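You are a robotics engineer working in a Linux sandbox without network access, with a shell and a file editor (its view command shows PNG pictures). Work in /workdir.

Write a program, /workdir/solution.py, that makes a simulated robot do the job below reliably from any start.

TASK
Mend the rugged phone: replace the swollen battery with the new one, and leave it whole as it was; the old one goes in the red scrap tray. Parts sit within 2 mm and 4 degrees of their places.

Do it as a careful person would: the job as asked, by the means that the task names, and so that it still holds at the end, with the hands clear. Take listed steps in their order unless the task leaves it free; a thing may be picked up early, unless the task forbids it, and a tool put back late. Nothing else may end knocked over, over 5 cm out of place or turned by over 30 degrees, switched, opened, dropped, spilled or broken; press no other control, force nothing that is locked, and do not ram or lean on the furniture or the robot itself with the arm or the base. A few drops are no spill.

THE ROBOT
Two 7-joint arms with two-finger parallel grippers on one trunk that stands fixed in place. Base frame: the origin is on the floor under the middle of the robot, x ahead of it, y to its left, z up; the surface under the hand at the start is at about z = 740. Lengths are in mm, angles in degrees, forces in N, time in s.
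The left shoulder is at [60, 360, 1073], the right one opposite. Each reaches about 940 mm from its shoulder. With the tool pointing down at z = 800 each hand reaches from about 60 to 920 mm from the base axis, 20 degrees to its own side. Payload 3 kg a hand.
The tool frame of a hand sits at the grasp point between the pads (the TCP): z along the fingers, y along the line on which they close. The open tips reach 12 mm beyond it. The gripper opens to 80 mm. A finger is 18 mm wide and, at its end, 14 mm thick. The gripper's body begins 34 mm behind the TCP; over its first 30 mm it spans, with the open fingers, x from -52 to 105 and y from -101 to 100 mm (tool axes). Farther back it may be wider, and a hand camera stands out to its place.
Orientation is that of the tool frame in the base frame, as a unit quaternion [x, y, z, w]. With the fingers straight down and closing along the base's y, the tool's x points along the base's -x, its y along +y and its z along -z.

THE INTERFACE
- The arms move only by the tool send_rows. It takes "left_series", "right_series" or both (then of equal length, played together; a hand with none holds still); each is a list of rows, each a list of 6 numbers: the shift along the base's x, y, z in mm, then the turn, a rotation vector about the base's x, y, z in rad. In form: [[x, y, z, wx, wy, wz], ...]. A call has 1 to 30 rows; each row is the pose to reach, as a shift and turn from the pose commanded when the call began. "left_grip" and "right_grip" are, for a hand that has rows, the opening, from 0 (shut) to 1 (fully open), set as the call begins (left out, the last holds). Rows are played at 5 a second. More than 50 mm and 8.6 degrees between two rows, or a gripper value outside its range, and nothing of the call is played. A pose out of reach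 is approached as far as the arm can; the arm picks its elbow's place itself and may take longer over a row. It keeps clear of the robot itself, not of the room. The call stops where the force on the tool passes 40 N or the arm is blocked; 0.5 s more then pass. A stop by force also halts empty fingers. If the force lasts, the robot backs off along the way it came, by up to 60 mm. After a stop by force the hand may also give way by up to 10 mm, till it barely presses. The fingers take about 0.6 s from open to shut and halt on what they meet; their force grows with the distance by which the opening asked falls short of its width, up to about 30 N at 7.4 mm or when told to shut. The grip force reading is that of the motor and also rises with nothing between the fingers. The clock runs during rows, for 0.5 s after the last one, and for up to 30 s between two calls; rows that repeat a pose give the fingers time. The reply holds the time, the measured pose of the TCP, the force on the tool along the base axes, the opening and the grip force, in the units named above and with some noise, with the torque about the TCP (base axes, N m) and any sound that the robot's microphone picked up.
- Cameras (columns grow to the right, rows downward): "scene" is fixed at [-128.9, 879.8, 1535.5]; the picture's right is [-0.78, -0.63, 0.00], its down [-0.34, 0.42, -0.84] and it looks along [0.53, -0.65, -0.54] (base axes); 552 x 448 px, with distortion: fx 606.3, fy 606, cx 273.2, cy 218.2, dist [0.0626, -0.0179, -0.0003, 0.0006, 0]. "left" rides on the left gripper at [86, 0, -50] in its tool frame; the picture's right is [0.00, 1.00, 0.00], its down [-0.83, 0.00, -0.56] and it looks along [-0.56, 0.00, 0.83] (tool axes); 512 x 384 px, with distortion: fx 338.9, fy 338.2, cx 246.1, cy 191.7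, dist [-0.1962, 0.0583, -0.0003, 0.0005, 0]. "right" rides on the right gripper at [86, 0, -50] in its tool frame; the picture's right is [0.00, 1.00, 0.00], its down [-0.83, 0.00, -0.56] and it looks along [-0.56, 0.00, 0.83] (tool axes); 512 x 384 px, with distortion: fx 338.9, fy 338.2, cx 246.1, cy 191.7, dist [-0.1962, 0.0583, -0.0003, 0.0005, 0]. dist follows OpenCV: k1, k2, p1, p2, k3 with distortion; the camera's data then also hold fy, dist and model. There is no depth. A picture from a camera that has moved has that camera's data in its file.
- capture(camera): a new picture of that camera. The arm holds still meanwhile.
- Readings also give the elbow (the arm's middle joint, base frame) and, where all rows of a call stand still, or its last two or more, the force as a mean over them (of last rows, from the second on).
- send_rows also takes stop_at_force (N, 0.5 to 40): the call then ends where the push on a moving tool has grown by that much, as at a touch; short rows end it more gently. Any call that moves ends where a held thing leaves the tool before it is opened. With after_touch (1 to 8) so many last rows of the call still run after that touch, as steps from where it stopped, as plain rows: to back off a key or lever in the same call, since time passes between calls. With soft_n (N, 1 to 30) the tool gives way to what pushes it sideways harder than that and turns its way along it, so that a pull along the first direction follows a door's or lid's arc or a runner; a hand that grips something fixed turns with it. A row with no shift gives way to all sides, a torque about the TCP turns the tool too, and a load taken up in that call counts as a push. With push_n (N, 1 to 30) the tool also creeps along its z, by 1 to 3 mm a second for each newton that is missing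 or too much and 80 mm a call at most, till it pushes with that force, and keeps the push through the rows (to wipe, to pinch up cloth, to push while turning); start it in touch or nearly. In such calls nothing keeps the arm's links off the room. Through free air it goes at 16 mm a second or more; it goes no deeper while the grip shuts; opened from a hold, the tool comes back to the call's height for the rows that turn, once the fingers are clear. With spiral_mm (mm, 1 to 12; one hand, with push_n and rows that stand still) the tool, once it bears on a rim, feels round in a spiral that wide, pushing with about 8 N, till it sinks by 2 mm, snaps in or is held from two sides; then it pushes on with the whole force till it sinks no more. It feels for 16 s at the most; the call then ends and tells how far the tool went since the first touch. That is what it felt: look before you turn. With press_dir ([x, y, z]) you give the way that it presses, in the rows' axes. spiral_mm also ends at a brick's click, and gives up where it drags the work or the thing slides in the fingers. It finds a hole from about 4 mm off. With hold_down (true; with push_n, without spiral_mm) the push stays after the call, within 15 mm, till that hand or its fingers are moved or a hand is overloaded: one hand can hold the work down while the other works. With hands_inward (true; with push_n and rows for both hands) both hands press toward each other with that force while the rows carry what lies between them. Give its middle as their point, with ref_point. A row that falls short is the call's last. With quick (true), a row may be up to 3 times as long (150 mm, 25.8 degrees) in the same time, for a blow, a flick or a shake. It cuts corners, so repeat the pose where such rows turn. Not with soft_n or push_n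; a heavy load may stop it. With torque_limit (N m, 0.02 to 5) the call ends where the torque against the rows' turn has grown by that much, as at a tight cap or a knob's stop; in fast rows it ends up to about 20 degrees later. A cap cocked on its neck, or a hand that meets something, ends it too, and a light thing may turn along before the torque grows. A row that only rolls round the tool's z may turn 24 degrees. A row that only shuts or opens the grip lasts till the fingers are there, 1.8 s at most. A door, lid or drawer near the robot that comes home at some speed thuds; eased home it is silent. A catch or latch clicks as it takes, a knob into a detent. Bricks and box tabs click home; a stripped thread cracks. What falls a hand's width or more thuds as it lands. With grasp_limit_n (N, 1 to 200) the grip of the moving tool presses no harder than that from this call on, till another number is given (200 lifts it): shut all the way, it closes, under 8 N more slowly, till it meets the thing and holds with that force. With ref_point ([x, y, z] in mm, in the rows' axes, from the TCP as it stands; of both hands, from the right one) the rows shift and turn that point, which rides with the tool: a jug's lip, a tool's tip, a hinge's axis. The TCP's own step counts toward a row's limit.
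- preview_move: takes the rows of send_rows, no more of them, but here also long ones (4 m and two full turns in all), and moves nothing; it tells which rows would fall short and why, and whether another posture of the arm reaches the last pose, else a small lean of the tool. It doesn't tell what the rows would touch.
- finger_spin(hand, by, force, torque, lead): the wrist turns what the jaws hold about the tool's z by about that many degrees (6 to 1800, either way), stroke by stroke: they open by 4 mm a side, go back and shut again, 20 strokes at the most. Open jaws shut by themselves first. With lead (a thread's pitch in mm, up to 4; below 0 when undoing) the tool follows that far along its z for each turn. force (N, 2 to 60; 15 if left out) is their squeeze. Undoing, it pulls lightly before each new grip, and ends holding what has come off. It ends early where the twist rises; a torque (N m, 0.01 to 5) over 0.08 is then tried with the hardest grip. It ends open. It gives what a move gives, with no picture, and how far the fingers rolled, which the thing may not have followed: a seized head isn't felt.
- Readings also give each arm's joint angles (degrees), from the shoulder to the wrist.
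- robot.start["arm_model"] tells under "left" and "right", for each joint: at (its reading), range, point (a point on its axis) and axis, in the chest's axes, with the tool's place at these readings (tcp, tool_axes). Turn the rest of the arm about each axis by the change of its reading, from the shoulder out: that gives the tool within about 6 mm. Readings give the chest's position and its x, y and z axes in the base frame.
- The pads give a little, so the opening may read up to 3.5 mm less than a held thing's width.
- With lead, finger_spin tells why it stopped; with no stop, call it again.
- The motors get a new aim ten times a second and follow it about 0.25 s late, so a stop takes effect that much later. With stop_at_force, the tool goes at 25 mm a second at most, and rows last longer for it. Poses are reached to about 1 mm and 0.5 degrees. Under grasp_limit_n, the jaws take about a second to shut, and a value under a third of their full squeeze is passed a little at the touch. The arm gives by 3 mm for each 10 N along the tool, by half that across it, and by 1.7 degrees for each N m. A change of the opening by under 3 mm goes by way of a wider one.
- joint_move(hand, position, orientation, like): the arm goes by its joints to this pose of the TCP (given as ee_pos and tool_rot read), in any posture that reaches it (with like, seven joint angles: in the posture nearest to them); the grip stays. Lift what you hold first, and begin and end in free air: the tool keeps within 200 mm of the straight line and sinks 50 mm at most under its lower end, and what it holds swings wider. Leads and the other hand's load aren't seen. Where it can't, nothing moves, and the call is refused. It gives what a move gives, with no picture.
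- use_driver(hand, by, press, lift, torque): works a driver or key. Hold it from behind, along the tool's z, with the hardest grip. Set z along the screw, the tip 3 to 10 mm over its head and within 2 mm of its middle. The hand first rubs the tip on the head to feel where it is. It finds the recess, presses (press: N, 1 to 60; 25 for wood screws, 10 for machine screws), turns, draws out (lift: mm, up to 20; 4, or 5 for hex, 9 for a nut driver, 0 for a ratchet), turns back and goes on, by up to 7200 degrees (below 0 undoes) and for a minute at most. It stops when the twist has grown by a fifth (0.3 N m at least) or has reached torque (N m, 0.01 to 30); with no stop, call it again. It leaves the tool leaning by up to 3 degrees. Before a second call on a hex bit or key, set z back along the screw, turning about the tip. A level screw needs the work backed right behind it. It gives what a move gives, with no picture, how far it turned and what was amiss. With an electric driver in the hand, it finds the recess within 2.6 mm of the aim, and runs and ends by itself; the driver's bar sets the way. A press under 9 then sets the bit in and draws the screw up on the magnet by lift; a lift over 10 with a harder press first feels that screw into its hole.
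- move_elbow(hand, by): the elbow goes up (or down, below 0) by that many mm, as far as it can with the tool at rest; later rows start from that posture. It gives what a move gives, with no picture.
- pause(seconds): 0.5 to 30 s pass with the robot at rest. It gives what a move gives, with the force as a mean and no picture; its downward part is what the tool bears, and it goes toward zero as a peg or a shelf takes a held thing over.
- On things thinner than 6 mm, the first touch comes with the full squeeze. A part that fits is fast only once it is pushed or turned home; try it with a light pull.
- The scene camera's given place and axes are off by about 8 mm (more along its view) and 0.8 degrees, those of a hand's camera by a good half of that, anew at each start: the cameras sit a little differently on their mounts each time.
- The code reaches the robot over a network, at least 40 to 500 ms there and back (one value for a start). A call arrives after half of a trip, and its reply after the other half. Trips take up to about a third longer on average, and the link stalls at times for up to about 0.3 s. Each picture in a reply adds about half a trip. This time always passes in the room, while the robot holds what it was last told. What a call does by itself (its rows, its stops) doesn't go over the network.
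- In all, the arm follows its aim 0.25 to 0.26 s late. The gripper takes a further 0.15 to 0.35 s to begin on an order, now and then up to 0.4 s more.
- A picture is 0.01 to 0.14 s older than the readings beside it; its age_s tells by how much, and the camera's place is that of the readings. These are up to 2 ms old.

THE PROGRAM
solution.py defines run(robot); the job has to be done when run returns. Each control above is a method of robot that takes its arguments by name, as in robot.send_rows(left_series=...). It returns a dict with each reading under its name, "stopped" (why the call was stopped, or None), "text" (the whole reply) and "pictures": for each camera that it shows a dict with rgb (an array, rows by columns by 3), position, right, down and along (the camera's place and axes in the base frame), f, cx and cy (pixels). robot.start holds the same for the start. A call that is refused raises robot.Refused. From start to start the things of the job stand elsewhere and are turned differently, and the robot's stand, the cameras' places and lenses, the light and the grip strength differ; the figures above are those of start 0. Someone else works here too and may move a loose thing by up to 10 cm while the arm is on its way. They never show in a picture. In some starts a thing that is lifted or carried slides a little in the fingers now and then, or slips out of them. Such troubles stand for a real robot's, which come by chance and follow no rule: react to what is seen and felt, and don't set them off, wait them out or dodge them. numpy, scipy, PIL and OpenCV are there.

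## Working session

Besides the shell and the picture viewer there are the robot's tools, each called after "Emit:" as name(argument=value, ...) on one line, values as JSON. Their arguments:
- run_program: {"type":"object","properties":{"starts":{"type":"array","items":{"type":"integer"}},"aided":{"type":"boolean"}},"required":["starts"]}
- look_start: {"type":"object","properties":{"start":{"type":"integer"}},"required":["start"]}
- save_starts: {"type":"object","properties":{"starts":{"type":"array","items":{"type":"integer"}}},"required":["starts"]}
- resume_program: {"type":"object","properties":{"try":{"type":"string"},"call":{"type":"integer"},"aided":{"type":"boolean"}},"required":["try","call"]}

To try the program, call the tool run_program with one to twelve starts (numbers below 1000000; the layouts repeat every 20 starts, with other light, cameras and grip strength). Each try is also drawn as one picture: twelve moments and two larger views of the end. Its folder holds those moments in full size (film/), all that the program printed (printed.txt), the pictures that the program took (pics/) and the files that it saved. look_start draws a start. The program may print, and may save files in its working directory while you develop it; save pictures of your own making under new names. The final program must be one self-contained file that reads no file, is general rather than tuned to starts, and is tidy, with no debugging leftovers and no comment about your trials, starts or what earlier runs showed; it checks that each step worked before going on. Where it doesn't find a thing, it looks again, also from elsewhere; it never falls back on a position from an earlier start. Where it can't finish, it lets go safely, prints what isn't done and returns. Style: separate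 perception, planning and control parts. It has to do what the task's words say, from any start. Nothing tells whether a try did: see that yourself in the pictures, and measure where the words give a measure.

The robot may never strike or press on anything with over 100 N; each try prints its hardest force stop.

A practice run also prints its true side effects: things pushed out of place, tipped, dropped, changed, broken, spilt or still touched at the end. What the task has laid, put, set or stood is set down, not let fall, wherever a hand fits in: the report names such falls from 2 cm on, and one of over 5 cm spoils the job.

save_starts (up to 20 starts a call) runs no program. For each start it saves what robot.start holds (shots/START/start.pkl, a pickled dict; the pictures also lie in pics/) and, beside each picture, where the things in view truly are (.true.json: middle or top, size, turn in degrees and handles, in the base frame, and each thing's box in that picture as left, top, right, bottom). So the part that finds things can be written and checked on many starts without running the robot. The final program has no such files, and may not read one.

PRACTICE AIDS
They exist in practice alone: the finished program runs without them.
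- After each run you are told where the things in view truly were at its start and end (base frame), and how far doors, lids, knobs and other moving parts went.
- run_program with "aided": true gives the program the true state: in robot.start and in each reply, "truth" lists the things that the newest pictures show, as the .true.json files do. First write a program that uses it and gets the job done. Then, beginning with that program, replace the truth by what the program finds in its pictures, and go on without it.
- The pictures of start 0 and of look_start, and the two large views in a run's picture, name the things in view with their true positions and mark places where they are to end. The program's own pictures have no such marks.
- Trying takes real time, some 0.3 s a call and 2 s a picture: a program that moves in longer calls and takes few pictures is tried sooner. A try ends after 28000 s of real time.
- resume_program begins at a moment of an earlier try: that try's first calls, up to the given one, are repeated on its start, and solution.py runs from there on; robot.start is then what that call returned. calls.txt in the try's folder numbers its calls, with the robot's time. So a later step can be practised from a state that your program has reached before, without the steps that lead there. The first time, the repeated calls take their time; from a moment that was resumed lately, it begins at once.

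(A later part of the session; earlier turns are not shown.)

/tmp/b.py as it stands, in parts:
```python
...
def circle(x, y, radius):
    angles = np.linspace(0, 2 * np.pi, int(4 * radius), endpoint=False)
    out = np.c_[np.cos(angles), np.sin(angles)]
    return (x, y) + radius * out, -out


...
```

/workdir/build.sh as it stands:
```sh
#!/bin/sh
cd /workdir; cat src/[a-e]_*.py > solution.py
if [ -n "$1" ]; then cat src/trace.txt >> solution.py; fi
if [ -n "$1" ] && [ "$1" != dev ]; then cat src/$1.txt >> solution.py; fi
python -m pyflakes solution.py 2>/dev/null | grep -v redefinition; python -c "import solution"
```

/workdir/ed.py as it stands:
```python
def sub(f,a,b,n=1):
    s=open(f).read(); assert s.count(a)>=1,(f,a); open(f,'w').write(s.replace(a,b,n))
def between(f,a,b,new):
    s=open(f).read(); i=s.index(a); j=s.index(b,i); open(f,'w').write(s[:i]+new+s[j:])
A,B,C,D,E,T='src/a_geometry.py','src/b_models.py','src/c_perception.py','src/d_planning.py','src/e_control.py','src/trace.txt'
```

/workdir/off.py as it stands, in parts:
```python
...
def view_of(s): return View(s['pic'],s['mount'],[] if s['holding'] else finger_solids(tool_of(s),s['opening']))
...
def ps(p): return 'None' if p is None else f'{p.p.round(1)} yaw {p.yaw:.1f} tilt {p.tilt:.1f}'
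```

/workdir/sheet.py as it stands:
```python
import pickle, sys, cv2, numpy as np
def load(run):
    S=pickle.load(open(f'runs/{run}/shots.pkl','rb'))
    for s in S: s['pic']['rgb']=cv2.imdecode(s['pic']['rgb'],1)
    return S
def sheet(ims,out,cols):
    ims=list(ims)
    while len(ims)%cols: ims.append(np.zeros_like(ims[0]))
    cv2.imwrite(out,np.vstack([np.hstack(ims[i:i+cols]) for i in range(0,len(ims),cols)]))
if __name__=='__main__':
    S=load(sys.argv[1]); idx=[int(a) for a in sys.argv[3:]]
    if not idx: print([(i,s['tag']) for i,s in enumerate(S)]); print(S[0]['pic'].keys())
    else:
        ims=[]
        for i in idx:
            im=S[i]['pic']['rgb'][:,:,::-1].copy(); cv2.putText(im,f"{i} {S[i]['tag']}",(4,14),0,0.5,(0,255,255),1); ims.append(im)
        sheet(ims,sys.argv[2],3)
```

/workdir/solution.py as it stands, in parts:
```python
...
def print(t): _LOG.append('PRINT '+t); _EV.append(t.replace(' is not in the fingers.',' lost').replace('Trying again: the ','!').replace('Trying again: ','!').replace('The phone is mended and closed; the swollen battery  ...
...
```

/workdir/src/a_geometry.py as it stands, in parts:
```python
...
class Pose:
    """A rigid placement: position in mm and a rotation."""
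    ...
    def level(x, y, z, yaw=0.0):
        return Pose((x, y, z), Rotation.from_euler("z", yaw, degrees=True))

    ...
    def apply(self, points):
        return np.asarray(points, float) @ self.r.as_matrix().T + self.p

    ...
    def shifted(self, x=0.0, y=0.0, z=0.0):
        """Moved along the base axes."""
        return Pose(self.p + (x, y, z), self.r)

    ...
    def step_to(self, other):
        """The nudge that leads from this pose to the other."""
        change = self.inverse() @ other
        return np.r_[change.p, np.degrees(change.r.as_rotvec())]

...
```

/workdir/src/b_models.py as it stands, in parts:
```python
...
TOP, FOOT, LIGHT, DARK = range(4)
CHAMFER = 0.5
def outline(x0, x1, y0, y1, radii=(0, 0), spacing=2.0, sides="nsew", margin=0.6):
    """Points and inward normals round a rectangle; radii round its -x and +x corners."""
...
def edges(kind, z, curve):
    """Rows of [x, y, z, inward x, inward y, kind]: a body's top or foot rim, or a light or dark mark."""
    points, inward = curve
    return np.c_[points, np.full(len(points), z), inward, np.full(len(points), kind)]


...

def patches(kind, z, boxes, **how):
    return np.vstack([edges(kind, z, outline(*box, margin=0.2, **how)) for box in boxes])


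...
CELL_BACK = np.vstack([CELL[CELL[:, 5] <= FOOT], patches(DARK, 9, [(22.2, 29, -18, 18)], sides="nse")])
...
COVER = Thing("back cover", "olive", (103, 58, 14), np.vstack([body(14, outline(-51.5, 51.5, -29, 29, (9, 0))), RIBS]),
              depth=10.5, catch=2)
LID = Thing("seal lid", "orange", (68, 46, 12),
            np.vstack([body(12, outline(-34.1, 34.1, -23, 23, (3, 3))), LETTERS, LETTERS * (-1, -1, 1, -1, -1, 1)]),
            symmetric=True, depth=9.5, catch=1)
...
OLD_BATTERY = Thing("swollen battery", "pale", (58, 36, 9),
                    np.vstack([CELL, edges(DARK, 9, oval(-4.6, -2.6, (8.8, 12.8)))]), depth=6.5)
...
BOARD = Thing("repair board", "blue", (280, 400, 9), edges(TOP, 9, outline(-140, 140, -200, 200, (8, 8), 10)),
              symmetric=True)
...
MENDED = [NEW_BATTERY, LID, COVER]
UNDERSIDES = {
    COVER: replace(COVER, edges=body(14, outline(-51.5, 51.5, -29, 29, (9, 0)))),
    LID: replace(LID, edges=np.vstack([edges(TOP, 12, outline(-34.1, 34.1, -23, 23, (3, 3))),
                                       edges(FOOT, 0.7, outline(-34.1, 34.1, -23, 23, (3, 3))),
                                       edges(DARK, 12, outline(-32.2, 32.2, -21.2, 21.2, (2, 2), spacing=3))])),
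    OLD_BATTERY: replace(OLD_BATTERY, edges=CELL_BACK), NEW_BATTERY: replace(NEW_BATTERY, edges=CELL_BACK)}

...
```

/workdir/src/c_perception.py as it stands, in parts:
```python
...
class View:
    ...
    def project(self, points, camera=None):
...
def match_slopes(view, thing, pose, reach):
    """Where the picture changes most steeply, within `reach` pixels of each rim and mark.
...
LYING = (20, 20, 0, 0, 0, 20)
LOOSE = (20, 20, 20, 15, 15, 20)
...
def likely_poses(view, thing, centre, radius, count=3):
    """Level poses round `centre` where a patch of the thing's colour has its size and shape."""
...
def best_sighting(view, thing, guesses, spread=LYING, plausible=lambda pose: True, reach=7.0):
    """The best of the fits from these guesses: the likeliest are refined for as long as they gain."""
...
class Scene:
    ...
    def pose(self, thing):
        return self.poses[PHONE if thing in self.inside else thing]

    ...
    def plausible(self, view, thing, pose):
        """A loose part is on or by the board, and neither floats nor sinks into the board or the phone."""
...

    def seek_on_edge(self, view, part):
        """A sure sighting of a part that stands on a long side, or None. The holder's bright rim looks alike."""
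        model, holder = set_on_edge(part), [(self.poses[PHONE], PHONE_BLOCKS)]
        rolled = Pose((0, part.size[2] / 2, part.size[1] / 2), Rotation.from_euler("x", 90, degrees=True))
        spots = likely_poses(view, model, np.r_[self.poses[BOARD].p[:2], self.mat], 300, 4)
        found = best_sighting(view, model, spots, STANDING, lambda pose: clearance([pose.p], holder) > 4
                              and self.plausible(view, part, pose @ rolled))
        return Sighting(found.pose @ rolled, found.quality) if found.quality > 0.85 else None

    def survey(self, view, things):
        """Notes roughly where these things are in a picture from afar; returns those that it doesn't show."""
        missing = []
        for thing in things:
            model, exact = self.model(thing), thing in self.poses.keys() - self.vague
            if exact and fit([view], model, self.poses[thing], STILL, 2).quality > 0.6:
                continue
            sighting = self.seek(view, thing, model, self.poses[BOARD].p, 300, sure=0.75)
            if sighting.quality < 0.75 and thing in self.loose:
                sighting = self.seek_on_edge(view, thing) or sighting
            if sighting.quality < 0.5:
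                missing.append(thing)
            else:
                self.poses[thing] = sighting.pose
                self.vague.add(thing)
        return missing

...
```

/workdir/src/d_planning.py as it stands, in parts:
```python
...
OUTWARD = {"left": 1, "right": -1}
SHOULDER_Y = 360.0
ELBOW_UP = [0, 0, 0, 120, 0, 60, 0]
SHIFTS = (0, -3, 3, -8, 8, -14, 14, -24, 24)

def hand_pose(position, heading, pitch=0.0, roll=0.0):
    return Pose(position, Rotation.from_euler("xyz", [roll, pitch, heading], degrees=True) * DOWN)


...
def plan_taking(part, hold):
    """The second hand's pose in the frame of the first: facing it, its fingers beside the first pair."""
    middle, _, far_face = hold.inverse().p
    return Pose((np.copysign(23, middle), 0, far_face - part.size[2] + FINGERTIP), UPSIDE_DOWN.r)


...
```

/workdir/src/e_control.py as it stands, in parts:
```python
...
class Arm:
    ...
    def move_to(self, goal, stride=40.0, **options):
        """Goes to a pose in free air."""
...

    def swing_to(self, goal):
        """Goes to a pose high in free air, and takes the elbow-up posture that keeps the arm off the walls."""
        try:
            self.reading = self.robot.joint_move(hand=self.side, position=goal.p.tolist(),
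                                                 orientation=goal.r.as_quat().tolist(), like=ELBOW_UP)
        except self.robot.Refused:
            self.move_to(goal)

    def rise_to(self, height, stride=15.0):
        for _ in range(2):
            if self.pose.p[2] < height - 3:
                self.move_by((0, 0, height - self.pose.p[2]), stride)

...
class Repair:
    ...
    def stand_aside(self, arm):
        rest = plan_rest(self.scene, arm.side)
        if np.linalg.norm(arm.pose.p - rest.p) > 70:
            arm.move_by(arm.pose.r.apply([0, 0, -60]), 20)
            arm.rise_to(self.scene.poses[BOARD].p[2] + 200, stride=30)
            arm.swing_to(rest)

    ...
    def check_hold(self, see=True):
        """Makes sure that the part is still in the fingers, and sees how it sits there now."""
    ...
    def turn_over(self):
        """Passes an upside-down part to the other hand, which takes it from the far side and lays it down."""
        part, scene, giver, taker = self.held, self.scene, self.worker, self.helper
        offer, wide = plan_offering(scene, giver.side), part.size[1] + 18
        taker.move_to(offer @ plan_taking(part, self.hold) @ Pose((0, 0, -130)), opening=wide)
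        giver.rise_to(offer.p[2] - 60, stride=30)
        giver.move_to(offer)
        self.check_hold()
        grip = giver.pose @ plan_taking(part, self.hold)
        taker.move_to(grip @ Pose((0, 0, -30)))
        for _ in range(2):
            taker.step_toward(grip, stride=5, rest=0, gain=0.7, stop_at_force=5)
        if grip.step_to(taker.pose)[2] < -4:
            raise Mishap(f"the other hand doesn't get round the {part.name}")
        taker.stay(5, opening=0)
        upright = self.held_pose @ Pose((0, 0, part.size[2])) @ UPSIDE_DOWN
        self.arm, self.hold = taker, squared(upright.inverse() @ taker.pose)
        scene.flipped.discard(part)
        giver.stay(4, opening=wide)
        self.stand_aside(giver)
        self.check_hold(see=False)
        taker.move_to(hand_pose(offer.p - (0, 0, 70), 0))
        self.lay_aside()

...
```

View /workdir/my/s1.png

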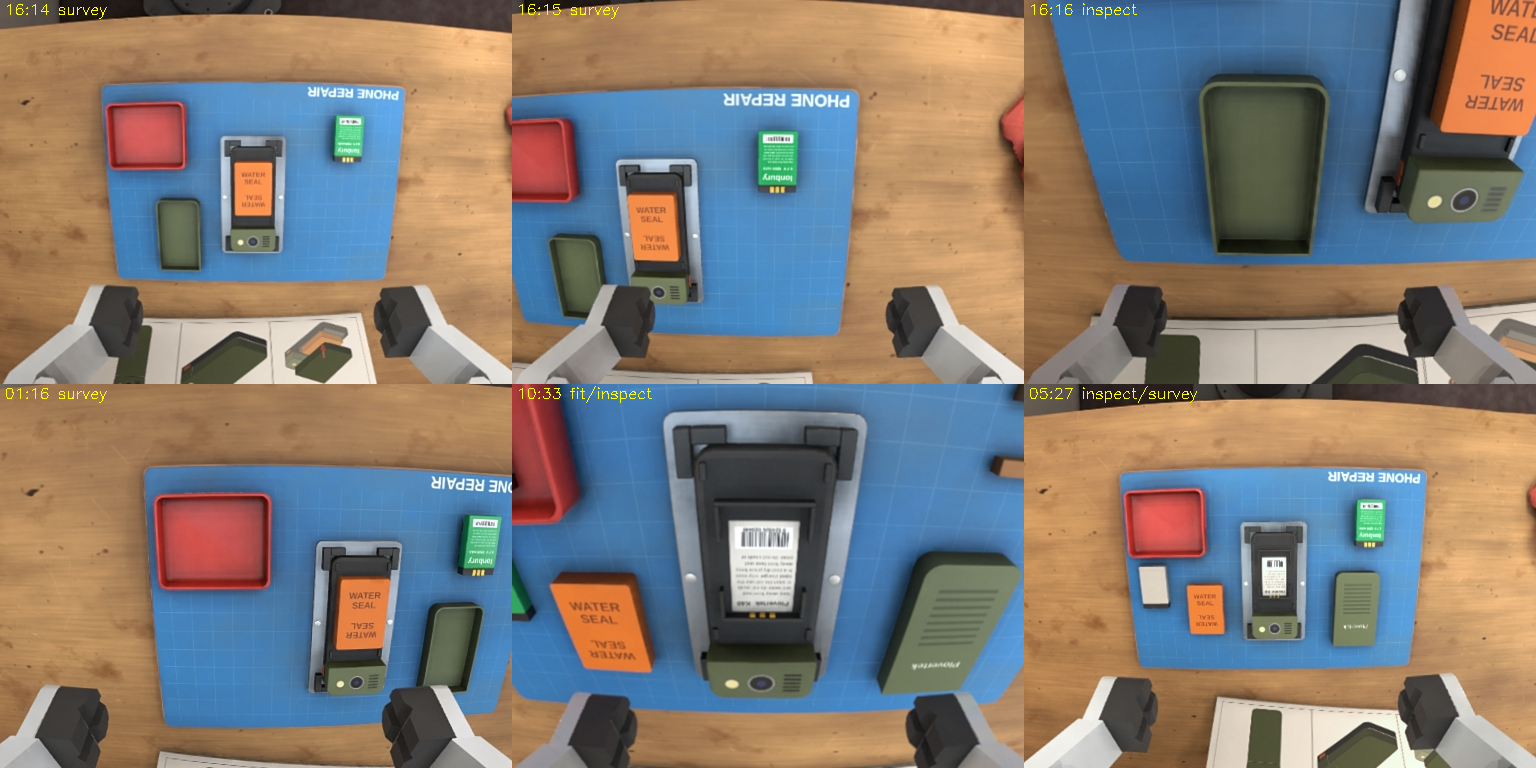

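```bash
cd /workdir && cat > f17.py <<'EOF'
from off import *
ims=[]
for run,idx,truth in (('036_start116',(14,15,16,18,19),(587,25)),('036_start101',(14,15,16,17,19,20),(517,35))):
  S=load(run)
  for i in idx:
    v=view_of(S[i]); out=[]
    for yaw in (0,180):
        s=best_sighting(v,UNDERSIDES[COVER],[Pose.level(*truth,749,yaw)],LOOSE); out.append(s)
    s=max(out,key=lambda s:s.quality)
    print(run,i,S[i]['tag'],ps(s.pose),[round(o.quality,2) for o in out],[(g.p[:2].round(),round(g.yaw)) for g in likely_poses(v,COVER,np.r_[truth,752.],130)][::2])
    if S[i]['tag']=='inspect' and len(ims)<3:
        im=cv2.resize(S[i]['pic']['rgb'][:,:,::-1],None,fx=2,fy=2,interpolation=cv2.INTER_CUBIC); m=match_slopes(v,UNDERSIDES[COVER],s.pose,2)
        for p,f,o in zip(m.pixels,m.found,m.offsets): cv2.circle(im,tuple(np.round(p*2+.5).astype(int)),1,(0,255,0) if f and abs(o)<1 else (0,0,255),-1)
        c=(v.project(s.pose.p)*2).astype(int); ims.append(cv2.copyMakeBorder(im,300,300,300,300,0)[c[1]+50:c[1]+550,c[0]+50:c[0]+550])
sheet(ims,'my/s1.png',3)
st=pickle.load(open('shots/0/start.pkl','rb'))
for s in ('left','right'): print(s,[j['range'] for j in (st['arm_model'][s]['joints'] if 'joints' in st['arm_model'][s] else st['arm_model'][s])])
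EOF
python f17.py; grep -n -i "short\|limit\|reach" runs/036_start110/calls.txt | head -5 | cut -c1-300; head -3 runs/036_start110/calls.txt | cut -c1-200
```

```text
036_start116 14 survey [593.4  21.1 733.4] yaw -1.6 tilt 7.5 [np.float64(0.94), np.float64(0.93)] [(array([587.,  25.]), 0), (array([582., 145.]), -90), (array([640.,  25.]), 0)]
036_start116 15 survey [594.4  15.1 733.3] yaw -0.7 tilt 1.4 [np.float64(0.86), np.float64(0.81)] [(array([587.,  25.]), 0), (array([534.,  25.]), 0)]
036_start116 16 inspect [591.   24.8 744.1] yaw -1.1 tilt 0.4 [np.float64(0.89), np.float64(0.81)] [(array([590.,  25.]), 0), (array([590., 150.]), -90), (array([642.,  25.]), 0)]
036_start116 18 inspect [591.2  24.9 743.1] yaw -1.0 tilt 0.4 [np.float64(0.92), np.float64(0.84)] [(array([590.,  25.]), 0), (array([587., 150.]), -90), (array([642.,  25.]), 0)]
036_start116 19 inspect [591.3  25.3 742.4] yaw -0.9 tilt 0.7 [np.float64(0.88), np.float64(0.83)] [(array([590.,  25.]), 0), (array([587., 150.]), -90), (array([642.,  25.]), 0)]
036_start101 14 survey [526.5  44.1 721.3] yaw -0.6 tilt 12.6 [np.float64(0.9), np.float64(0.9)] [(array([517.,  35.]), 0), (array([464.,  35.]), 0), (array([570.,  35.]), 0)]
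036_start101 15 survey [528.   34.8 728.3] yaw 0.8 tilt 2.8 [np.float64(0.84), np.float64(0.81)] [(array([517.,  35.]), 0), (array([464.,  35.]), 0), (array([570.,  35.]), 0)]
036_start101 16 survey [521.8  34.7 748.3] yaw -178.5 tilt 2.6 [np.float64(0.66), np.float64(0.69)] [(array([514.,  35.]), 0), (array([462.,  35.]), 0), (array([532., -90.]), -90)]
036_start101 17 inspect [518.7  33.7 744.1] yaw 0.7 tilt 0.8 [np.float64(0.77), np.float64(0.71)] [(array([517.,  35.]), 0), (array([570.,  35.]), 0), (array([464.,  35.]), 0)]
036_start101 19 inspect/survey [526.   35.4 730.9] yaw -179.0 tilt 5.4 [np.float64(0.85), np.float64(0.9)] [(array([517.,  35.]), 0), (array([464.,  35.]), 0), (array([570.,  35.]), 0)]
036_start101 20 inspect/survey [521.9  36.2 746.6] yaw -178.3 tilt 2.2 [np.float64(0.68), np.float64(0.69)] [(array([514.,  35.]), 0), (array([462.,  35.]), 0), (array([532., -90.]), -90)]
1 1.4 s send_rows
2 4.0 s joint_move
3 6.5 s send_rowsTraceback (most recent call last):
  File "/workdir/f17.py", line 17, in <module>
    for s in ('left','right'): print(s,[j['range'] for j in (st['arm_model'][s]['joints'] if 'joints' in st['arm_model'][s] else st['arm_model'][s])])
                                        ~^^^^^^^^^
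TypeError: string indices must be integers, not 'str'
```

View /workdir/my/s1.png

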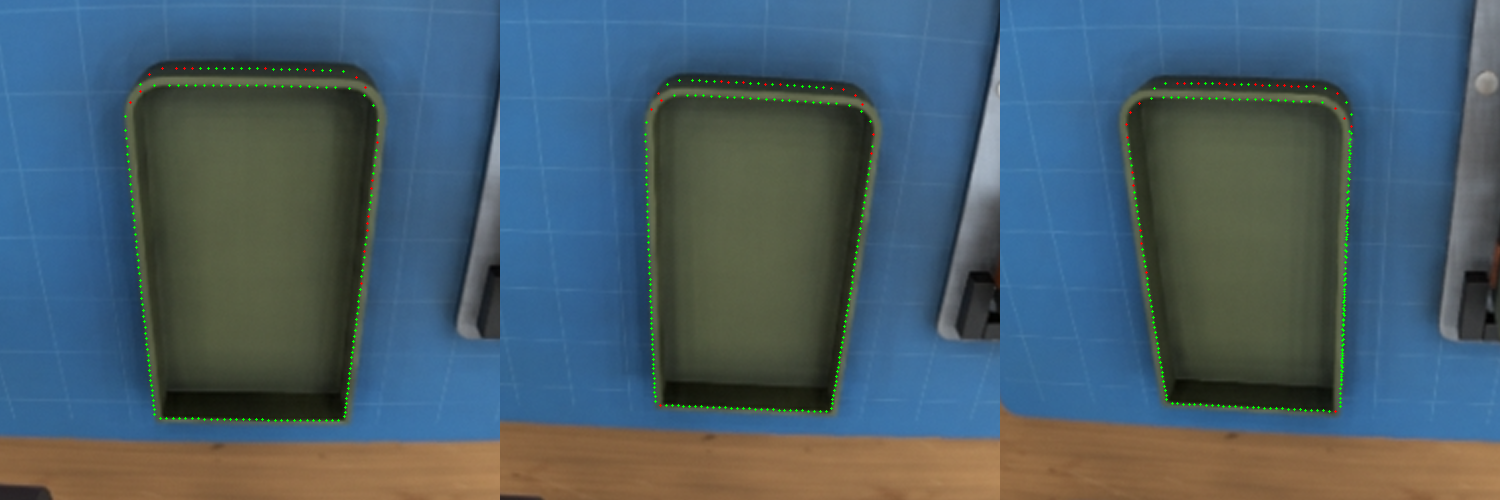

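```bash
cd /workdir && cat > f17.py <<'EOF'
from off import *
D=[]
for run,idx,truth in (('036_start116',(14,15,16,18,19),(587,25)),('036_start101',(14,15,17,19),(517,35))):
  S=load(run)
  D+=[(view_of(S[i]),truth) for i in idx]
for w,e,f in ((2.2,1.0,0),(2.0,1.0,0.7),(2.2,1.0,0.7),(2.5,1.0,0.7),(2.2,1.4,0.7),(2.2,1.0,1.4)):
    o=outline(-51.5,51.5,-29,29,(9,0))
    M=replace(COVER,edges=np.vstack([edges(TOP,14,o),edges(FOOT,f,o),edges(DARK,14,outline(-51.5+w,51.5-e,-29+w,29-w,(9-w,0),spacing=3))]))
    r=[best_sighting(v,M,[Pose.level(*t,749,0),Pose.level(*t,749,180)],LOOSE) for v,t in D]
    print(w,e,f,' '.join(f'{s.quality:.2f}/{s.pose.p[2]:.0f}/{s.pose.yaw:.0f}' for s in r))
st=pickle.load(open('shots/0/start.pkl','rb'))
for s in ('left','right'): print(s,{k:(v['range'] if isinstance(v,dict) and 'range' in v else '') for k,v in st['arm_model'][s].items()} if 'joints' not in st['arm_model'][s] else st['arm_model'][s]['joints'])
EOF
python f17.py | cut -c1-900
```

```text
2.2 1.0 0 0.85/735/-2 0.74/736/-1 0.73/744/-1 0.74/743/-1 0.84/742/-1 0.86/722/-1 0.60/728/1 0.78/748/-179 0.61/730/1
2.0 1.0 0.7 0.82/736/-2 0.71/740/-0 0.70/744/-1 0.71/743/-1 0.82/742/-1 0.86/722/-1 0.60/739/-179 0.80/748/1 0.61/729/1
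2.2 1.0 0.7 0.84/736/-2 0.71/740/-1 0.69/744/-1 0.72/743/-1 0.83/742/-1 0.86/722/-1 0.59/729/1 0.75/748/-179 0.61/729/1
2.5 1.0 0.7 0.84/735/-2 0.73/739/-1 0.66/744/-1 0.72/743/-1 0.80/742/-1 0.81/736/0 0.61/727/1 0.60/747/0 0.61/729/1
2.2 1.4 0.7 0.84/736/-2 0.71/740/-0 0.66/744/-1 0.69/743/-1 0.82/742/-1 0.85/722/-1 0.61/729/1 0.75/748/1 0.62/730/-179
2.2 1.0 1.4 0.84/737/-2 0.74/743/-0 0.72/748/-1 0.73/743/-1 0.84/742/-1 0.86/722/-1 0.66/728/1 0.74/748/-179 0.66/729/1
left {'at': '', 'range': '', 'point': '', 'axis': '', 'slides': '', 'tcp': '', 'tool_axes': ''}
right {'at': '', 'range': '', 'point': '', 'axis': '', 'slides': '', 'tcp': '', 'tool_axes': ''}
```

```bash
cd /workdir && cat > f18.py <<'EOF'
from off import *
ims=[]
S=load('036_start116')
for i in (16,19):
    v=view_of(S[i]); pose=Pose.level(588,25.3,748.7,-0.7)
    # rectified top view at the rim's height
    xs=np.arange(-58,58,0.125); ys=np.arange(-35,35,0.125)
    g=np.stack([*np.meshgrid(xs,ys),np.full((len(ys),len(xs)),14.)],-1)
    im=cv2.remap(S[i]['pic']['rgb'][:,:,::-1],*v.project(pose.apply(g)).astype(np.float32).transpose(2,0,1),cv2.INTER_CUBIC)
    im=np.clip(im*1.7,0,255).astype(np.uint8)
    for p in outline(-51.5,51.5,-29,29,(9,0),spacing=4)[0]: cv2.circle(im,(int((p[0]+58)*8),int((p[1]+35)*8)),1,(0,0,255),-1)
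    ims.append(im)
sheet(ims,'my/s1.png',2)
st=pickle.load(open('shots/0/start.pkl','rb'))
for s in ('left','right'): print(s,st['arm_model'][s]['range'])
EOF
python f18.py | cut -c1-900
```

```text
left [[-164.0, 164.0], [-99.0, 99.0], [-164.0, 164.0], [6.0, 174.0], [-164.0, 164.0], [-33.0, 179.0], [-209.0, 119.0]]
right [[-164.0, 164.0], [-99.0, 99.0], [-164.0, 164.0], [6.0, 174.0], [-164.0, 164.0], [-33.0, 179.0], [-209.0, 119.0]]
```

View /workdir/my/s1.png

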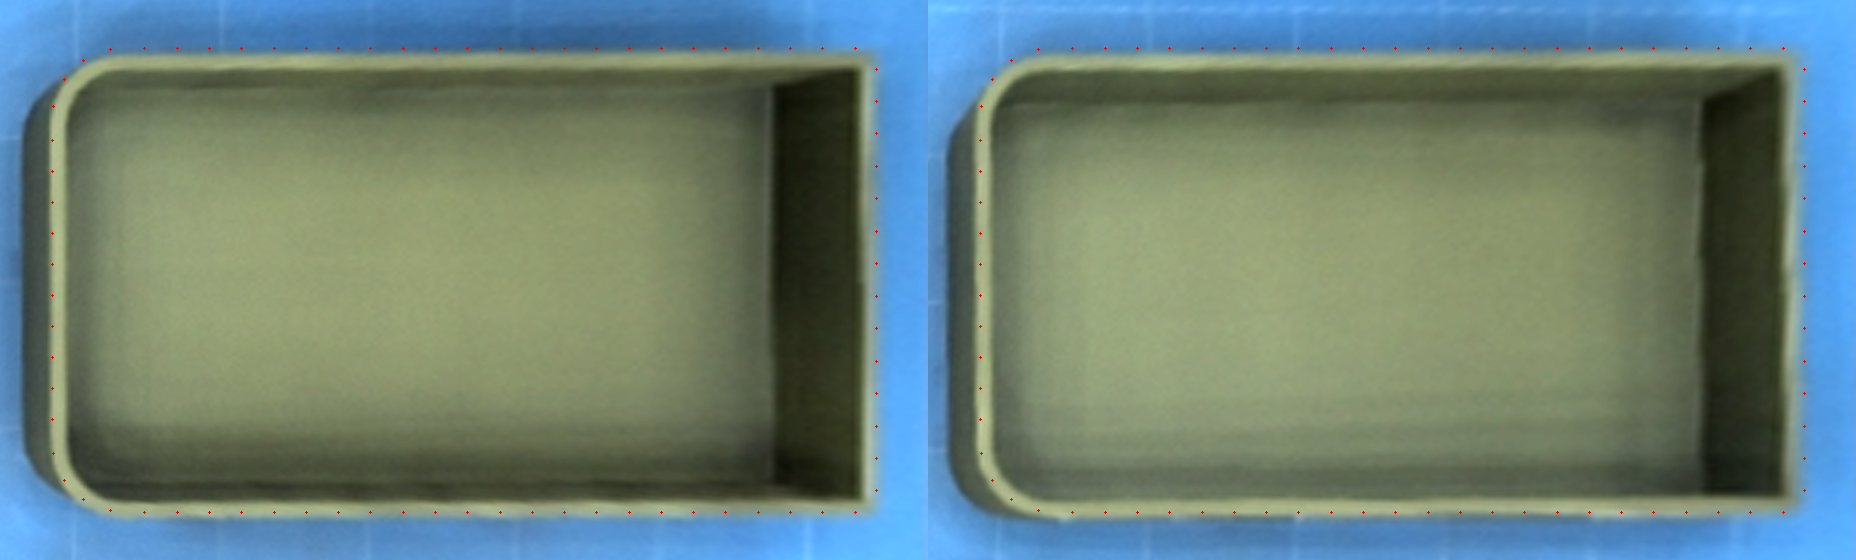

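```bash
cd /workdir && cat > f17.py <<'EOF'
from off import *
D=[]
for run,idx,truth in (('036_start116',(14,15,16,18,19),(587,25)),('036_start101',(14,15,17,19),(517,35))):
  S=load(run)
  D+=[(view_of(S[i]),truth) for i in idx]
for w,e,f,sp in ((2.0,1.4,0.7,6),(2.0,1.4,0.7,9),(2.2,1.6,0.7,9),(2.0,1.4,1.4,9),(2.0,1.4,0,9)):
    o=outline(-51.5,51.5,-29,29,(9,0),spacing=sp)
    M=replace(COVER,edges=np.vstack([edges(TOP,14,o),edges(FOOT,f,o),edges(DARK,14,outline(-51.5+w,51.5-e,-29+w,29-w,(9-w,0)))]))
    r=[best_sighting(v,M,[Pose.level(*t,749,0),Pose.level(*t,749,180)],LOOSE) for v,t in D]
    print(w,e,f,sp,' '.join(f'{s.quality:.2f}/{s.pose.p[2]:.0f}/{s.pose.yaw:.0f}' for s in r))
EOF
python f17.py | cut -c1-900
```

```text
2.0 1.4 0.7 6 0.82/741/-1 0.79/748/-1 0.91/749/-1 0.91/748/-1 0.91/748/-1 0.85/743/1 0.83/749/1 0.91/748/1 0.83/750/1
2.0 1.4 0.7 9 0.84/742/-1 0.86/747/-1 0.92/749/-1 0.93/748/-1 0.93/748/-1 0.86/744/1 0.87/749/1 0.93/748/1 0.87/750/1
2.2 1.6 0.7 9 0.83/744/-1 0.83/748/-1 0.87/750/-1 0.89/749/-1 0.91/749/-1 0.86/746/1 0.88/751/1 0.87/749/-179 0.89/751/1
2.0 1.4 1.4 9 0.84/741/-1 0.83/750/-1 0.92/749/-1 0.92/748/-1 0.93/748/-1 0.85/745/1 0.87/749/1 0.93/748/1 0.90/750/1
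2.0 1.4 0 9 0.84/741/-1 0.82/747/-1 0.92/749/-1 0.92/748/-1 0.93/748/-1 0.88/744/1 0.88/749/1 0.93/748/1 0.88/750/1
```

```bash
cd /workdir && python - <<'EOF'
from ed import *
between(B,'''UNDERSIDES = {''','''    OLD_BATTERY: replace(OLD_BATTERY, edges=CELL_BACK)''','''UNDERSIDES = {
    COVER: replace(COVER, edges=tub(14, outline(-51.5, 51.5, -29, 29, (9, 0), spacing=8),
                                    outline(-49.5, 50.1, -27, 27, (7, 0)))),
    LID: replace(LID, edges=tub(12, outline(-34.1, 34.1, -23, 23, (3, 3), spacing=4),
                                outline(-32.2, 32.2, -21.2, 21.2, (2, 2)))),
''')
sub(B,'''def patches(kind, z, boxes, **how):''','''def tub(height, outer, inner):
    return np.vstack([edges(TOP, height, outer), edges(FOOT, CHAMFER, outer), edges(DARK, height, inner)])


def patches(kind, z, boxes, **how):''')
sub(C,'''                sighting = self.seek_on_edge(view, thing) or sighting
''','''                sighting = self.seek_upside_down(view, thing) or self.seek_on_edge(view, thing) or sighting
''')
sub(C,'''    def seek_on_edge(self, view, part):''','''    def seek_upside_down(self, view, part):
        """A sure sighting of a part that lies on the mat without its marks showing, or None."""
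        spots = likely_poses(view, part, np.r_[self.poses[BOARD].p[:2], self.mat], 300)
        found = best_sighting(view, UNDERSIDES[part], spots, LYING, lambda pose: self.plausible(view, part, pose))
        return found if found.quality > 0.75 else None

    def seek_on_edge(self, view, part):''')
EOF
grep -c FLIPPED runs/*/log.txt | grep -v ":0" | tr '\n' ' '; grep -h "seal lid.*FLIPPED" runs/02*/log.txt | head -3
cat > ik.py <<'EOF'
from off import *
from scipy.optimize import least_squares
st=pickle.load(open('shots/0/start.pkl','rb')); np.set_printoptions(suppress=True,precision=0,linewidth=150)
chest=np.array(st['chest position'])
def fk(side,q):
    m=st['arm_model'][side]; T=Pose(); pts=[]
    for a,p,ax,qq in zip(m['at'],m['point'],m['axis'],q):
        p=np.array(p); pts.append(T.apply(p)+chest); R=Rotation.from_rotvec(np.array(ax)*np.radians(qq-a)); T=T@Pose(p-R.apply(p),R)
    t=T@Pose(m['tcp'],Rotation.from_matrix(np.array(m['tool_axes']).T)); return t.shifted(*chest),pts
rng=np.array(st['arm_model']['left']['range'])
def ik(side,goal,q0,w=0.02):
    f=lambda q: np.r_[goal.step_to(fk(side,q)[0])*(1,1,1,5,5,5),w*(q-q0)]
    r=least_squares(f,np.clip(q0,rng[:,0]+1,rng[:,1]-1),bounds=(rng[:,0],rng[:,1])); return r.x,np.abs(r.fun[:6]).max()
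if __name__=='__main__':
  print(fk('left',st['left_joint angles'])[0].p)
  r=np.random.default_rng(0)
  for side in ('left','right'):
    o=OUTWARD[side]; goal=hand_pose((493,25+60*o,934),0,roll=-90*o); S=[]
    for k in range(40):
        q,e=ik(side,goal,r.uniform(rng[:,0],rng[:,1])*.7+.3*rng.mean(1))
        if e<1: S.append((np.minimum(q-rng[:,0],rng[:,1]-q).min(),q,fk(side,q)[1]))
    for m,q,p in sorted(S,key=lambda s:-s[0])[:9]: print(side,round(m),q,'elbow',p[3],'wrist',p[5])
EOF
python ik.py
```

```text
runs/021_start53/log.txt:18 runs/026_start101/log.txt:158 runs/026_start51/log.txt:3 runs/026_start52/log.txt:4 runs/027_start110/log.txt:10 runs/035_start111/log.txt:8 runs/036_start105/log.txt:7 runs/036_start110/log.txt:4 runs/036_start116/log.txt:4    examine seal lid [496.5 129.6 762.1] yaw -3.7 tilt 2.8 FLIPPED q=0.92
   examine seal lid [496.9 129.5 761.5] yaw -3.8 tilt 3.2 FLIPPED q=0.93
   examine seal lid None FLIPPED q=0.00
[ 447.  258. 1068.]
left 36 [-35.  28.  46. 138.  89.  69. -69.] elbow [ 258.  428. 1323.] wrist [ 462.  292. 1016.]
left 36 [-19.  23.  29. 138.  93.  77. -69.] elbow [ 253.  384. 1336.] wrist [ 462.  292. 1016.]
left 36 [-43.  33.  53. 138.  86.  64. -69.] elbow [ 261.  456. 1312.] wrist [ 462.  292. 1016.]
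left 36 [-47.  36.  57. 138.  84.  60. -69.] elbow [ 263.  474. 1302.] wrist [ 461.  292. 1016.]
left 36 [ -6.  21.  16. 138.  96.  82. -69.] elbow [ 248.  357. 1340.] wrist [ 461.  292. 1016.]
left 36 [-49.  39.  60. 138.  82.  58. -69.] elbow [ 264.  488. 1294.] wrist [ 461.  292. 1016.]
left 36 [  5.  20.   5. 138.  98.  85. -69.] elbow [ 245.  338. 1341.] wrist [ 461.  292. 1016.]
left 36 [ 13.  20.  -3. 138.  99.  87. -68.] elbow [ 243.  323. 1341.] wrist [ 460.  292. 1016.]
left 36 [ 15.  20.  -6. 138. 100.  88. -68.] elbow [ 242.  318. 1341.] wrist [ 460.  292. 1016.]
right 39 [-37.  36.  55. 135.  91.  59. -71.] elbow [ 279. -440. 1302.] wrist [ 464. -242. 1017.]
right 39 [-35.  35.  53. 135.  92.  61. -71.] elbow [ 278. -433. 1305.] wrist [ 464. -242. 1017.]
right 39 [-32.  32.  50. 135.  93.  63. -71.] elbow [ 275. -420. 1312.] wrist [ 464. -242. 1017.]
right 39 [-30.  31.  48. 135.  94.  64. -71.] elbow [ 273. -414. 1315.] wrist [ 464. -242. 1017.]
right 39 [-46.  46.  65. 135.  85.  49. -71.] elbow [ 289. -489. 1267.] wrist [ 464. -242. 1017.]
right 39 [-25.  29.  42. 135.  96.  68. -71.] elbow [ 269. -396. 1321.] wrist [ 464. -242. 1017.]
right 39 [-48.  49.  67. 135.  83.  46. -70.] elbow [ 291. -502. 1256.] wrist [ 463. -242. 1017.]
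right 39 [-19.  26.  36. 135.  98.  71. -70.] elbow [ 264. -378. 1327.] wrist [ 463. -242. 1017.]
right 39 [-18.  26.  35. 135.  98.  71. -70.] elbow [ 264. -377. 1327.] wrist [ 463. -242. 1017.]
```

```bash
cd /workdir && python - <<'EOF'
from ed import *
sub(E,'''        taker.move_to(offer @ plan_taking(part, self.hold) @ Pose((0, 0, -130)), opening=wide)
        giver.rise_to(offer.p[2] - 60, stride=30)
        giver.move_to(offer)
        self.check_hold()
''','''        giver.rise_to(offer.p[2] - 60, stride=30)
        giver.move_to(offer)
        taker.move_to(offer @ plan_taking(part, self.hold) @ Pose((0, 0, -130)), opening=wide)
        self.check_hold()
''')
EOF
sed -i 's/^MODES=3; FLIP=.*/MODES=3; FLIP=[COVER,NEW_BATTERY,LID,NEW_BATTERY,COVER]/' src/edge.txt; ./build.sh edge; grep -B12 -A6 "seal lid is not in" runs/035_start111/log.txt | sed -n '20,45p' | cut -c1-190
```

```text
--
   examine seal lid [528.7 -4.9 762.8] yaw 0.7 tilt 38.8 q=0.99
   grip seal lid [-0.0 -6.5 16.1] head -90 open 77 lean 9 tool 30 clear 1.7
151.9 park/pick  d=[5.1 -32.2 -52.2] -> [530.0 -36.5 800.7] [-0.4 30.1 -89.4] F[0.6 0.0 1.5] w=77.0 c=0 
   PIC 21 park/pick c=0
   confirm seal lid [528.6 -4.8 762.7] yaw 0.7 tilt 38.7 q=0.88
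154.4 park/pick/reach_down {'stop_at_force': 4} d=[-0.8 10.6 -26.9] -> [529.7 -26.6 774.1] [-0.4 30.1 -89.4] F[0.4 0.4 -0.5] w=77.0 c=0 
155.4 park/pick/reach_down {'stop_at_force': 4} d=[-0.6 4.7 -2.9] -> [528.7 -21.8 770.2] [-0.4 30.1 -89.4] F[-0.1 -0.8 -0.1] w=77.0 c=0 
157.4 park/pick  d=[0.0 0.0 0.0] -> [528.6 -21.9 770.3] [-0.4 30.1 -89.4] F[0.0 0.1 -0.3] w=67.5 c=0 
159.2 park/pick/lift  d=[0.0 0.0 38.3] -> [528.4 -22.6 808.8] [-0.4 30.1 -89.4] F[0.6 -0.9 -0.6] w=67.5 c=0 
   PIC 22 park/pick/lift c=0
   hold seal lid change [0.3 -0.4 0.3 -0.0 0.0 0.1] part [529.2 -5.3 801.3] yaw 0.7 tilt 38.6 q=0.98
163.8 park/carry {'stop_at_force': 4} d=[39.1 -50.6 -6.0] -> [567.3 -72.5 802.1] [0.3 -8.2 -90.2] F[0.0 0.6 0.1] w=0.2 c=0 ['stopped in row 7 (left hand): the held thing left the tool; the c
PRINT Trying again: the seal lid is not in the fingers.
164.9 put_down_safely/stand_aside  d=[-0.2 8.6 59.4] -> [565.9 -63.1 860.3] [0.3 -8.1 -90.2] F[0.5 0.5 0.0] w=0.2 c=0 
166.3 put_down_safely/stand_aside  d=[0.0 0.0 79.1] -> [565.9 -62.9 942.3] [0.3 -8.2 -90.2] F[-1.0 -0.1 0.8] w=0.2 c=0 
173.0 survey  d=[-69.0 -429.8 -31.4] -> [481.9 22.8 1097.3] [0.2 20.0 0.3] F[0.3 0.2 -0.3] w=80.1 c=0 
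   PIC 23 survey c=0
   survey scrap tray [452.5 -109.7 748.4] yaw 0.2 tilt 0.0; back cover [558.4 113.2 748.4] yaw 0.1 tilt 0.0; seal lid MISSING; new battery [453.7 145.0 756.4] yaw 0.2 tilt 0.0
186.9 survey  d=[-13.3 111.0 -105.1] -> [469.0 138.5 992.2] [-0.1 20.2 0.1] F[-0.4 -1.0 -0.8] w=80.1 c=0 
```

Emit:
run_program(starts=[101,103,105,110,116], aided=true)

```text
start 101: the program ran to its end; ended at 425 s after 228 calls; force stops 0; side effects: none; picture: runs/037_start101/film.png
truly, at the start (base frame, mm): new battery middle [403.0, 45.0, 762.0], turned -90.0 degrees; phone back cover middle [467.0, -75.0, 771.0], turned -90.0 degrees; scrap red top [401.0, -210.0, 753.0], turned -90.0 degrees; red scrap tray middle [401.0, -210.0, 760.0], turned -90.0 degrees; rugged phone middle [483.0, -75.0, 766.0], turned -90.0 degrees; phone repair board middle [473.0, -75.0, 750.0], turned -90.0 degrees; red staff t-shirt middle [402.0, 431.0, 782.0]; rugged phone leaflet middle [773.0, -88.0, 873.0], turned -97.0 degrees
truly, at the end (base frame, mm): inner seal lid middle [467.0, -75.0, 770.0], turned -90.0 degrees; phone back cover middle [467.0, -75.0, 771.0], turned -90.0 degrees; swollen battery middle [405.0, -214.0, 758.0], turned -90.0 degrees; scrap red top [401.0, -210.0, 753.0], turned -90.0 degrees
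FLIP back cover #12 | slid back ? | !flipped on purpose. | spiral | ELBOW -641.5 | ELBOW -641.5 | ELBOW -667.4 | ELBOW -668.8 | slid back [3.0 -9.0 -0.0] | OK cpu 75

start 103: the program ran to its end; ended at 438 s after 244 calls; force stops 0; side effects: none; picture: runs/037_start103/film.png
truly, at the start (base frame, mm): new battery middle [453.0, 95.0, 762.0], turned -90.0 degrees; phone back cover middle [517.0, -25.0, 771.0], turned -90.0 degrees; scrap red top [451.0, -160.0, 753.0], turned -90.0 degrees; red scrap tray middle [451.0, -160.0, 760.0], turned -90.0 degrees; rugged phone leaflet middle [796.0, 75.0, 873.0], turned -87.0 degrees; rugged phone middle [533.0, -25.0, 766.0], turned -90.0 degrees; red staff t-shirt middle [452.0, 481.0, 782.0]; phone repair board middle [523.0, -25.0, 750.0], turned -90.0 degrees
truly, at the end (base frame, mm): new battery middle [516.0, -25.0, 769.0], turned -90.0 degrees; inner seal lid middle [517.0, -25.0, 770.0], turned -90.0 degrees; phone back cover middle [517.0, -25.0, 771.0], turned -90.0 degrees; swollen battery middle [451.0, -160.0, 758.0], turned -90.0 degrees; scrap red top [451.0, -160.0, 753.0], turned -90.0 degrees
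FLIP new battery #29 | ELBOW -597.5 | ELBOW -592.5 | ELBOW -622.5 | LEANT | ELBOW -624.4 | slid new  [-2.7 1.8 -0.0] | !flipped on purpose. | ELBOW -597.9 | ELBOW -602.7 | ELBOW -631.4 | LEANT | ELBOW -631.0 | LEANT | LEANT | !hand met something on its way. | slid new  [-2.5 1.5 0.0] | OK cpu 59

start 105: the program ran to its end; ended at 482 s after 244 calls; force stops 0; side effects: none; picture: runs/037_start105/film.png
truly, at the start (base frame, mm): new battery middle [403.0, 145.0, 762.0], turned -90.0 degrees; phone back cover middle [467.0, 25.0, 771.0], turned -90.0 degrees; scrap red top [401.0, -110.0, 753.0], turned -90.0 degrees; rugged phone leaflet middle [781.0, 138.0, 873.0], turned -97.0 degrees; rugged phone middle [483.0, 25.0, 766.0], turned -90.0 degrees; phone repair board middle [473.0, 25.0, 750.0], turned -90.0 degrees; red scrap tray middle [401.0, -110.0, 760.0], turned -90.0 degrees; red staff t-shirt middle [402.0, 531.0, 782.0]
truly, at the end (base frame, mm): phone back cover middle [467.0, 27.0, 771.0], turned -90.0 degrees; swollen battery middle [401.0, -109.0, 758.0], turned -89.0 degrees; scrap red top [401.0, -109.0, 753.0], turned -90.0 degrees
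FLIP seal lid #17 | slid seal [0.8 -7.0 -0.0] | !flipped on purpose. | !seal lid lost | slid seal [-1.9 -6.7 -0.0] | OK cpu 95

start 110: the program ran to its end; ended at 434 s after 228 calls; force stops 0; side effects: none; picture: runs/037_start110/film.png
truly, at the start (base frame, mm): new battery middle [453.0, 195.0, 762.0], turned -90.0 degrees; phone back cover middle [517.0, 75.0, 771.0], turned -90.0 degrees; scrap red top [451.0, -60.0, 753.0], turned -90.0 degrees; red scrap tray middle [451.0, -60.0, 760.0], turned -90.0 degrees; rugged phone middle [533.0, 75.0, 766.0], turned -90.0 degrees; phone repair board middle [523.0, 75.0, 750.0], turned -90.0 degrees; rugged phone leaflet middle [875.0, 112.0, 873.0], turned -89.0 degrees; red staff t-shirt middle [452.0, 581.0, 782.0]
truly, at the end (base frame, mm): phone back cover middle [516.0, 76.0, 771.0], turned -90.0 degrees; swollen battery middle [452.0, -59.0, 758.0], turned -90.0 degrees; scrap red top [451.0, -59.0, 753.0], turned -90.0 degrees; red staff t-shirt middle [452.0, 581.0, 782.0]
FLIP new battery #29 | !new battery lost | slid new  [-3.3 0.1 -0.0] | slid new  [-0.4 -2.7 -0.0] | spiral | OK cpu 64

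start 116: the program ran to its end; ended at 373 s after 216 calls; force stops 0; side effects: none; picture: runs/037_start116/film.png
truly, at the start (base frame, mm): new battery middle [453.0, 245.0, 762.0], turned -90.0 degrees; phone back cover middle [517.0, 125.0, 771.0], turned -90.0 degrees; scrap red top [451.0, -10.0, 753.0], turned -90.0 degrees; red staff t-shirt middle [452.0, 631.0, 782.0]; red scrap tray middle [451.0, -10.0, 760.0], turned -90.0 degrees; rugged phone middle [533.0, 125.0, 766.0], turned -90.0 degrees; phone repair board middle [523.0, 125.0, 750.0], turned -90.0 degrees; rugged phone leaflet middle [825.0, 89.0, 873.0], turned -88.0 degrees
truly, at the end (base frame, mm): phone back cover middle [517.0, 126.0, 771.0], turned -90.0 degrees; swollen battery middle [451.0, -9.0, 758.0], turned -90.0 degrees; scrap red top [451.0, -10.0, 753.0], turned -90.0 degrees; red staff t-shirt middle [452.0, 631.0, 782.0]
FLIP back cover #12 | slid back ? | !flipped on purpose. | slid back [0.1 -2.7 -0.0] | slid back [-3.3 1.1 -0.0] | slid back [-0.2 -2.8 0.0] | OK cpu 66
```

```bash
cd /workdir && grep -B13 -A3 "seal lid is not in" runs/037_start105/log.txt | cut -c1-200; echo; grep -B12 -A3 "battery is not in" runs/037_start110/log.txt | cut -c1-200
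```

```text
257.4 fit/pick  d=[4.7 1.9 -55.5] -> [516.7 -61.6 783.6] [-0.1 0.3 1.1] F[-0.2 0.0 -0.9] w=59.6 c=0 
   PIC 36 fit/pick c=0
   confirm seal lid [515.5 -63.3 749.6] yaw 1.0 tilt 0.0 q=0.96
259.7 fit/pick/reach_down {'stop_at_force': 4} d=[-0.8 -1.2 -16.3] -> [515.5 -63.1 768.1] [-0.2 -0.5 1.3] F[-0.5 -0.3 -0.5] w=59.6 c=0 
260.7 fit/pick/reach_down {'stop_at_force': 4} d=[-0.0 -0.1 -3.8] -> [515.3 -63.2 764.2] [0.2 -0.1 0.7] F[0.6 -1.0 1.0] w=59.6 c=0 
262.8 fit/pick  d=[0.0 0.0 0.0] -> [515.1 -63.2 763.9] [0.2 -0.1 0.7] F[-0.1 -0.0 0.1] w=45.0 c=0 
264.8 fit/pick/lift  d=[0.0 0.0 38.1] -> [515.4 -63.4 801.5] [0.2 -0.1 0.7] F[0.9 -0.3 -1.2] w=45.0 c=0 
   PIC 37 fit/pick/lift c=0
   hold seal lid change [-0.4 0.7 1.3 0.0 0.0 0.6] part [515.6 -62.7 788.7] yaw 1.3 tilt 0.2 q=0.75
266.8 fit/turn_over  d=[0.0 0.0 73.1] -> [514.4 -63.2 875.6] [0.3 -0.0 0.7] F[1.7 -0.1 -0.7] w=45.0 c=0 
269.2 fit/turn_over  d=[-68.1 88.9 59.0] -> [474.9 -8.4 909.2] [-51.7 -0.1 0.6] F[-0.8 1.5 0.4] w=0.2 c=0 ['heard: thud', 'stopped in row 9 (left hand): the held thing left the tool; the comman']
271.2 fit/turn_over  d=[-28.6 34.1 25.4] -> [446.9 25.1 934.1] [-90.0 -0.1 0.2] F[-0.2 -0.5 -0.6] w=0.2 c=0 
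274.6 fit/turn_over  d=[-126.4 287.6 -195.5] -> [423.1 -117.6 934.2] [90.0 -0.2 0.0] F[-0.8 -0.8 -0.4] w=64.2 c=2 
PRINT Trying again: the seal lid is not in the fingers.
275.9 put_down_safely/back_to_work/stand_aside  d=[0.0 -60.0 -0.0] -> [422.6 -175.9 933.0] [90.0 -0.1 -0.1] F[0.5 1.0 -0.2] w=64.2 c=2 
276.9 put_down_safely/back_to_work/stand_aside  d=[0.0 0.0 7.6] -> [422.9 -176.1 940.7] [90.0 -0.1 -0.1] F[-0.1 0.1 1.0] w=64.2 c=2 
281.2 put_down_safely/stand_aside  d=[-0.3 60.0 -0.0] -> [445.3 84.3 934.3] [-89.9 -0.1 0.2] F[-0.7 0.1 0.1] w=0.2 c=0 

   confirm new battery [453.3 196.7 756.5] yaw 0.4 tilt 0.0 q=0.99
151.3 fit/pick/reach_down {'stop_at_force': 4} d=[0.8 1.2 -17.6] -> [454.5 198.8 774.2] [-0.0 -0.2 0.3] F[-0.4 0.6 -0.9] w=50.1 c=0 
152.3 fit/pick/reach_down {'stop_at_force': 4} d=[-0.8 -1.5 -3.0] -> [454.1 196.5 771.3] [0.1 -0.2 0.3] F[0.4 0.4 -0.4] w=50.1 c=0 
154.4 fit/pick  d=[0.0 0.0 0.0] -> [454.0 196.7 771.3] [-0.0 -0.2 0.3] F[-0.2 -0.2 0.2] w=35.2 c=0 
156.1 fit/pick/lift  d=[0.0 0.0 30.0] -> [454.8 196.5 801.0] [-0.0 -0.2 0.3] F[0.9 -0.4 -0.4] w=35.2 c=0 
   PIC 28 fit/pick/lift c=0
   hold new battery change [0.6 1.1 0.0 0.0 0.0 -0.2] part [454.7 197.6 786.1] yaw 0.1 tilt 0.0 q=0.82
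   FLIP new battery #29
158.0 fit/turn_over  d=[0.0 0.0 72.5] -> [454.6 197.2 873.9] [0.0 0.2 0.3] F[-0.2 -0.1 0.3] w=36.3 c=0 
159.2 fit/turn_over  d=[40.5 -121.8 59.6] -> [456.0 188.9 879.0] [-6.4 -0.2 0.1] F[0.2 0.3 -0.5] w=0.0 c=0 ['stopped in row 3 (left hand): the held thing left the tool; the comman']
162.3 fit/turn_over  d=[39.1 -113.5 54.5] -> [495.7 75.5 932.7] [-90.2 0.0 0.0] F[-0.1 0.5 0.5] w=0.0 c=0 
165.7 fit/turn_over  d=[-77.2 297.5 -196.1] -> [471.8 -72.8 934.3] [89.7 -0.0 -0.2] F[0.4 0.3 0.6] w=54.0 c=2 
PRINT Trying again: the new battery is not in the fingers.
167.2 put_down_safely/back_to_work/stand_aside  d=[-0.2 -60.0 0.3] -> [472.5 -134.1 934.2] [89.6 -0.0 -0.2] F[-0.1 0.0 -0.1] w=54.0 c=2 
168.2 put_down_safely/back_to_work/stand_aside  d=[0.0 0.0 5.3] -> [472.5 -133.7 939.2] [89.6 -0.0 -0.2] F[-0.5 -1.7 -0.3] w=54.0 c=2 
172.9 put_down_safely/stand_aside  d=[0.0 60.0 -0.2] -> [495.9 135.3 934.1] [-90.2 0.2 -0.0] F[1.2 0.0 0.2] w=0.0 c=0 
```

```bash
cd /workdir && python - <<'EOF'
from ed import *
sub(E,'''    def swing_to(self, goal):
        """Goes to a pose high in free air, and takes the elbow-up posture that keeps the arm off the walls."""
''','''    def swing_to(self, goal, posture):
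        """Goes to a pose high in free air by the joints, in an elbow-up posture that keeps the arm off the walls."""
''')
sub(E,'like=ELBOW_UP)','like=posture)')
sub(E,'arm.swing_to(rest)','arm.swing_to(rest, HAND_DOWN)')
sub(E,'''        giver.move_to(offer)
''','''        giver.swing_to(offer, HAND_INWARD)
''')
sub(D,'''ELBOW_UP = [0, 0, 0, 120, 0, 60, 0]
''','''HAND_DOWN = [0, 0, 0, 120, 0, 60, 0]
HAND_INWARD = [0, 20, 10, 138, 95, 80, -70]
''')
EOF
./build.sh edge
```

```text
(no output)
```

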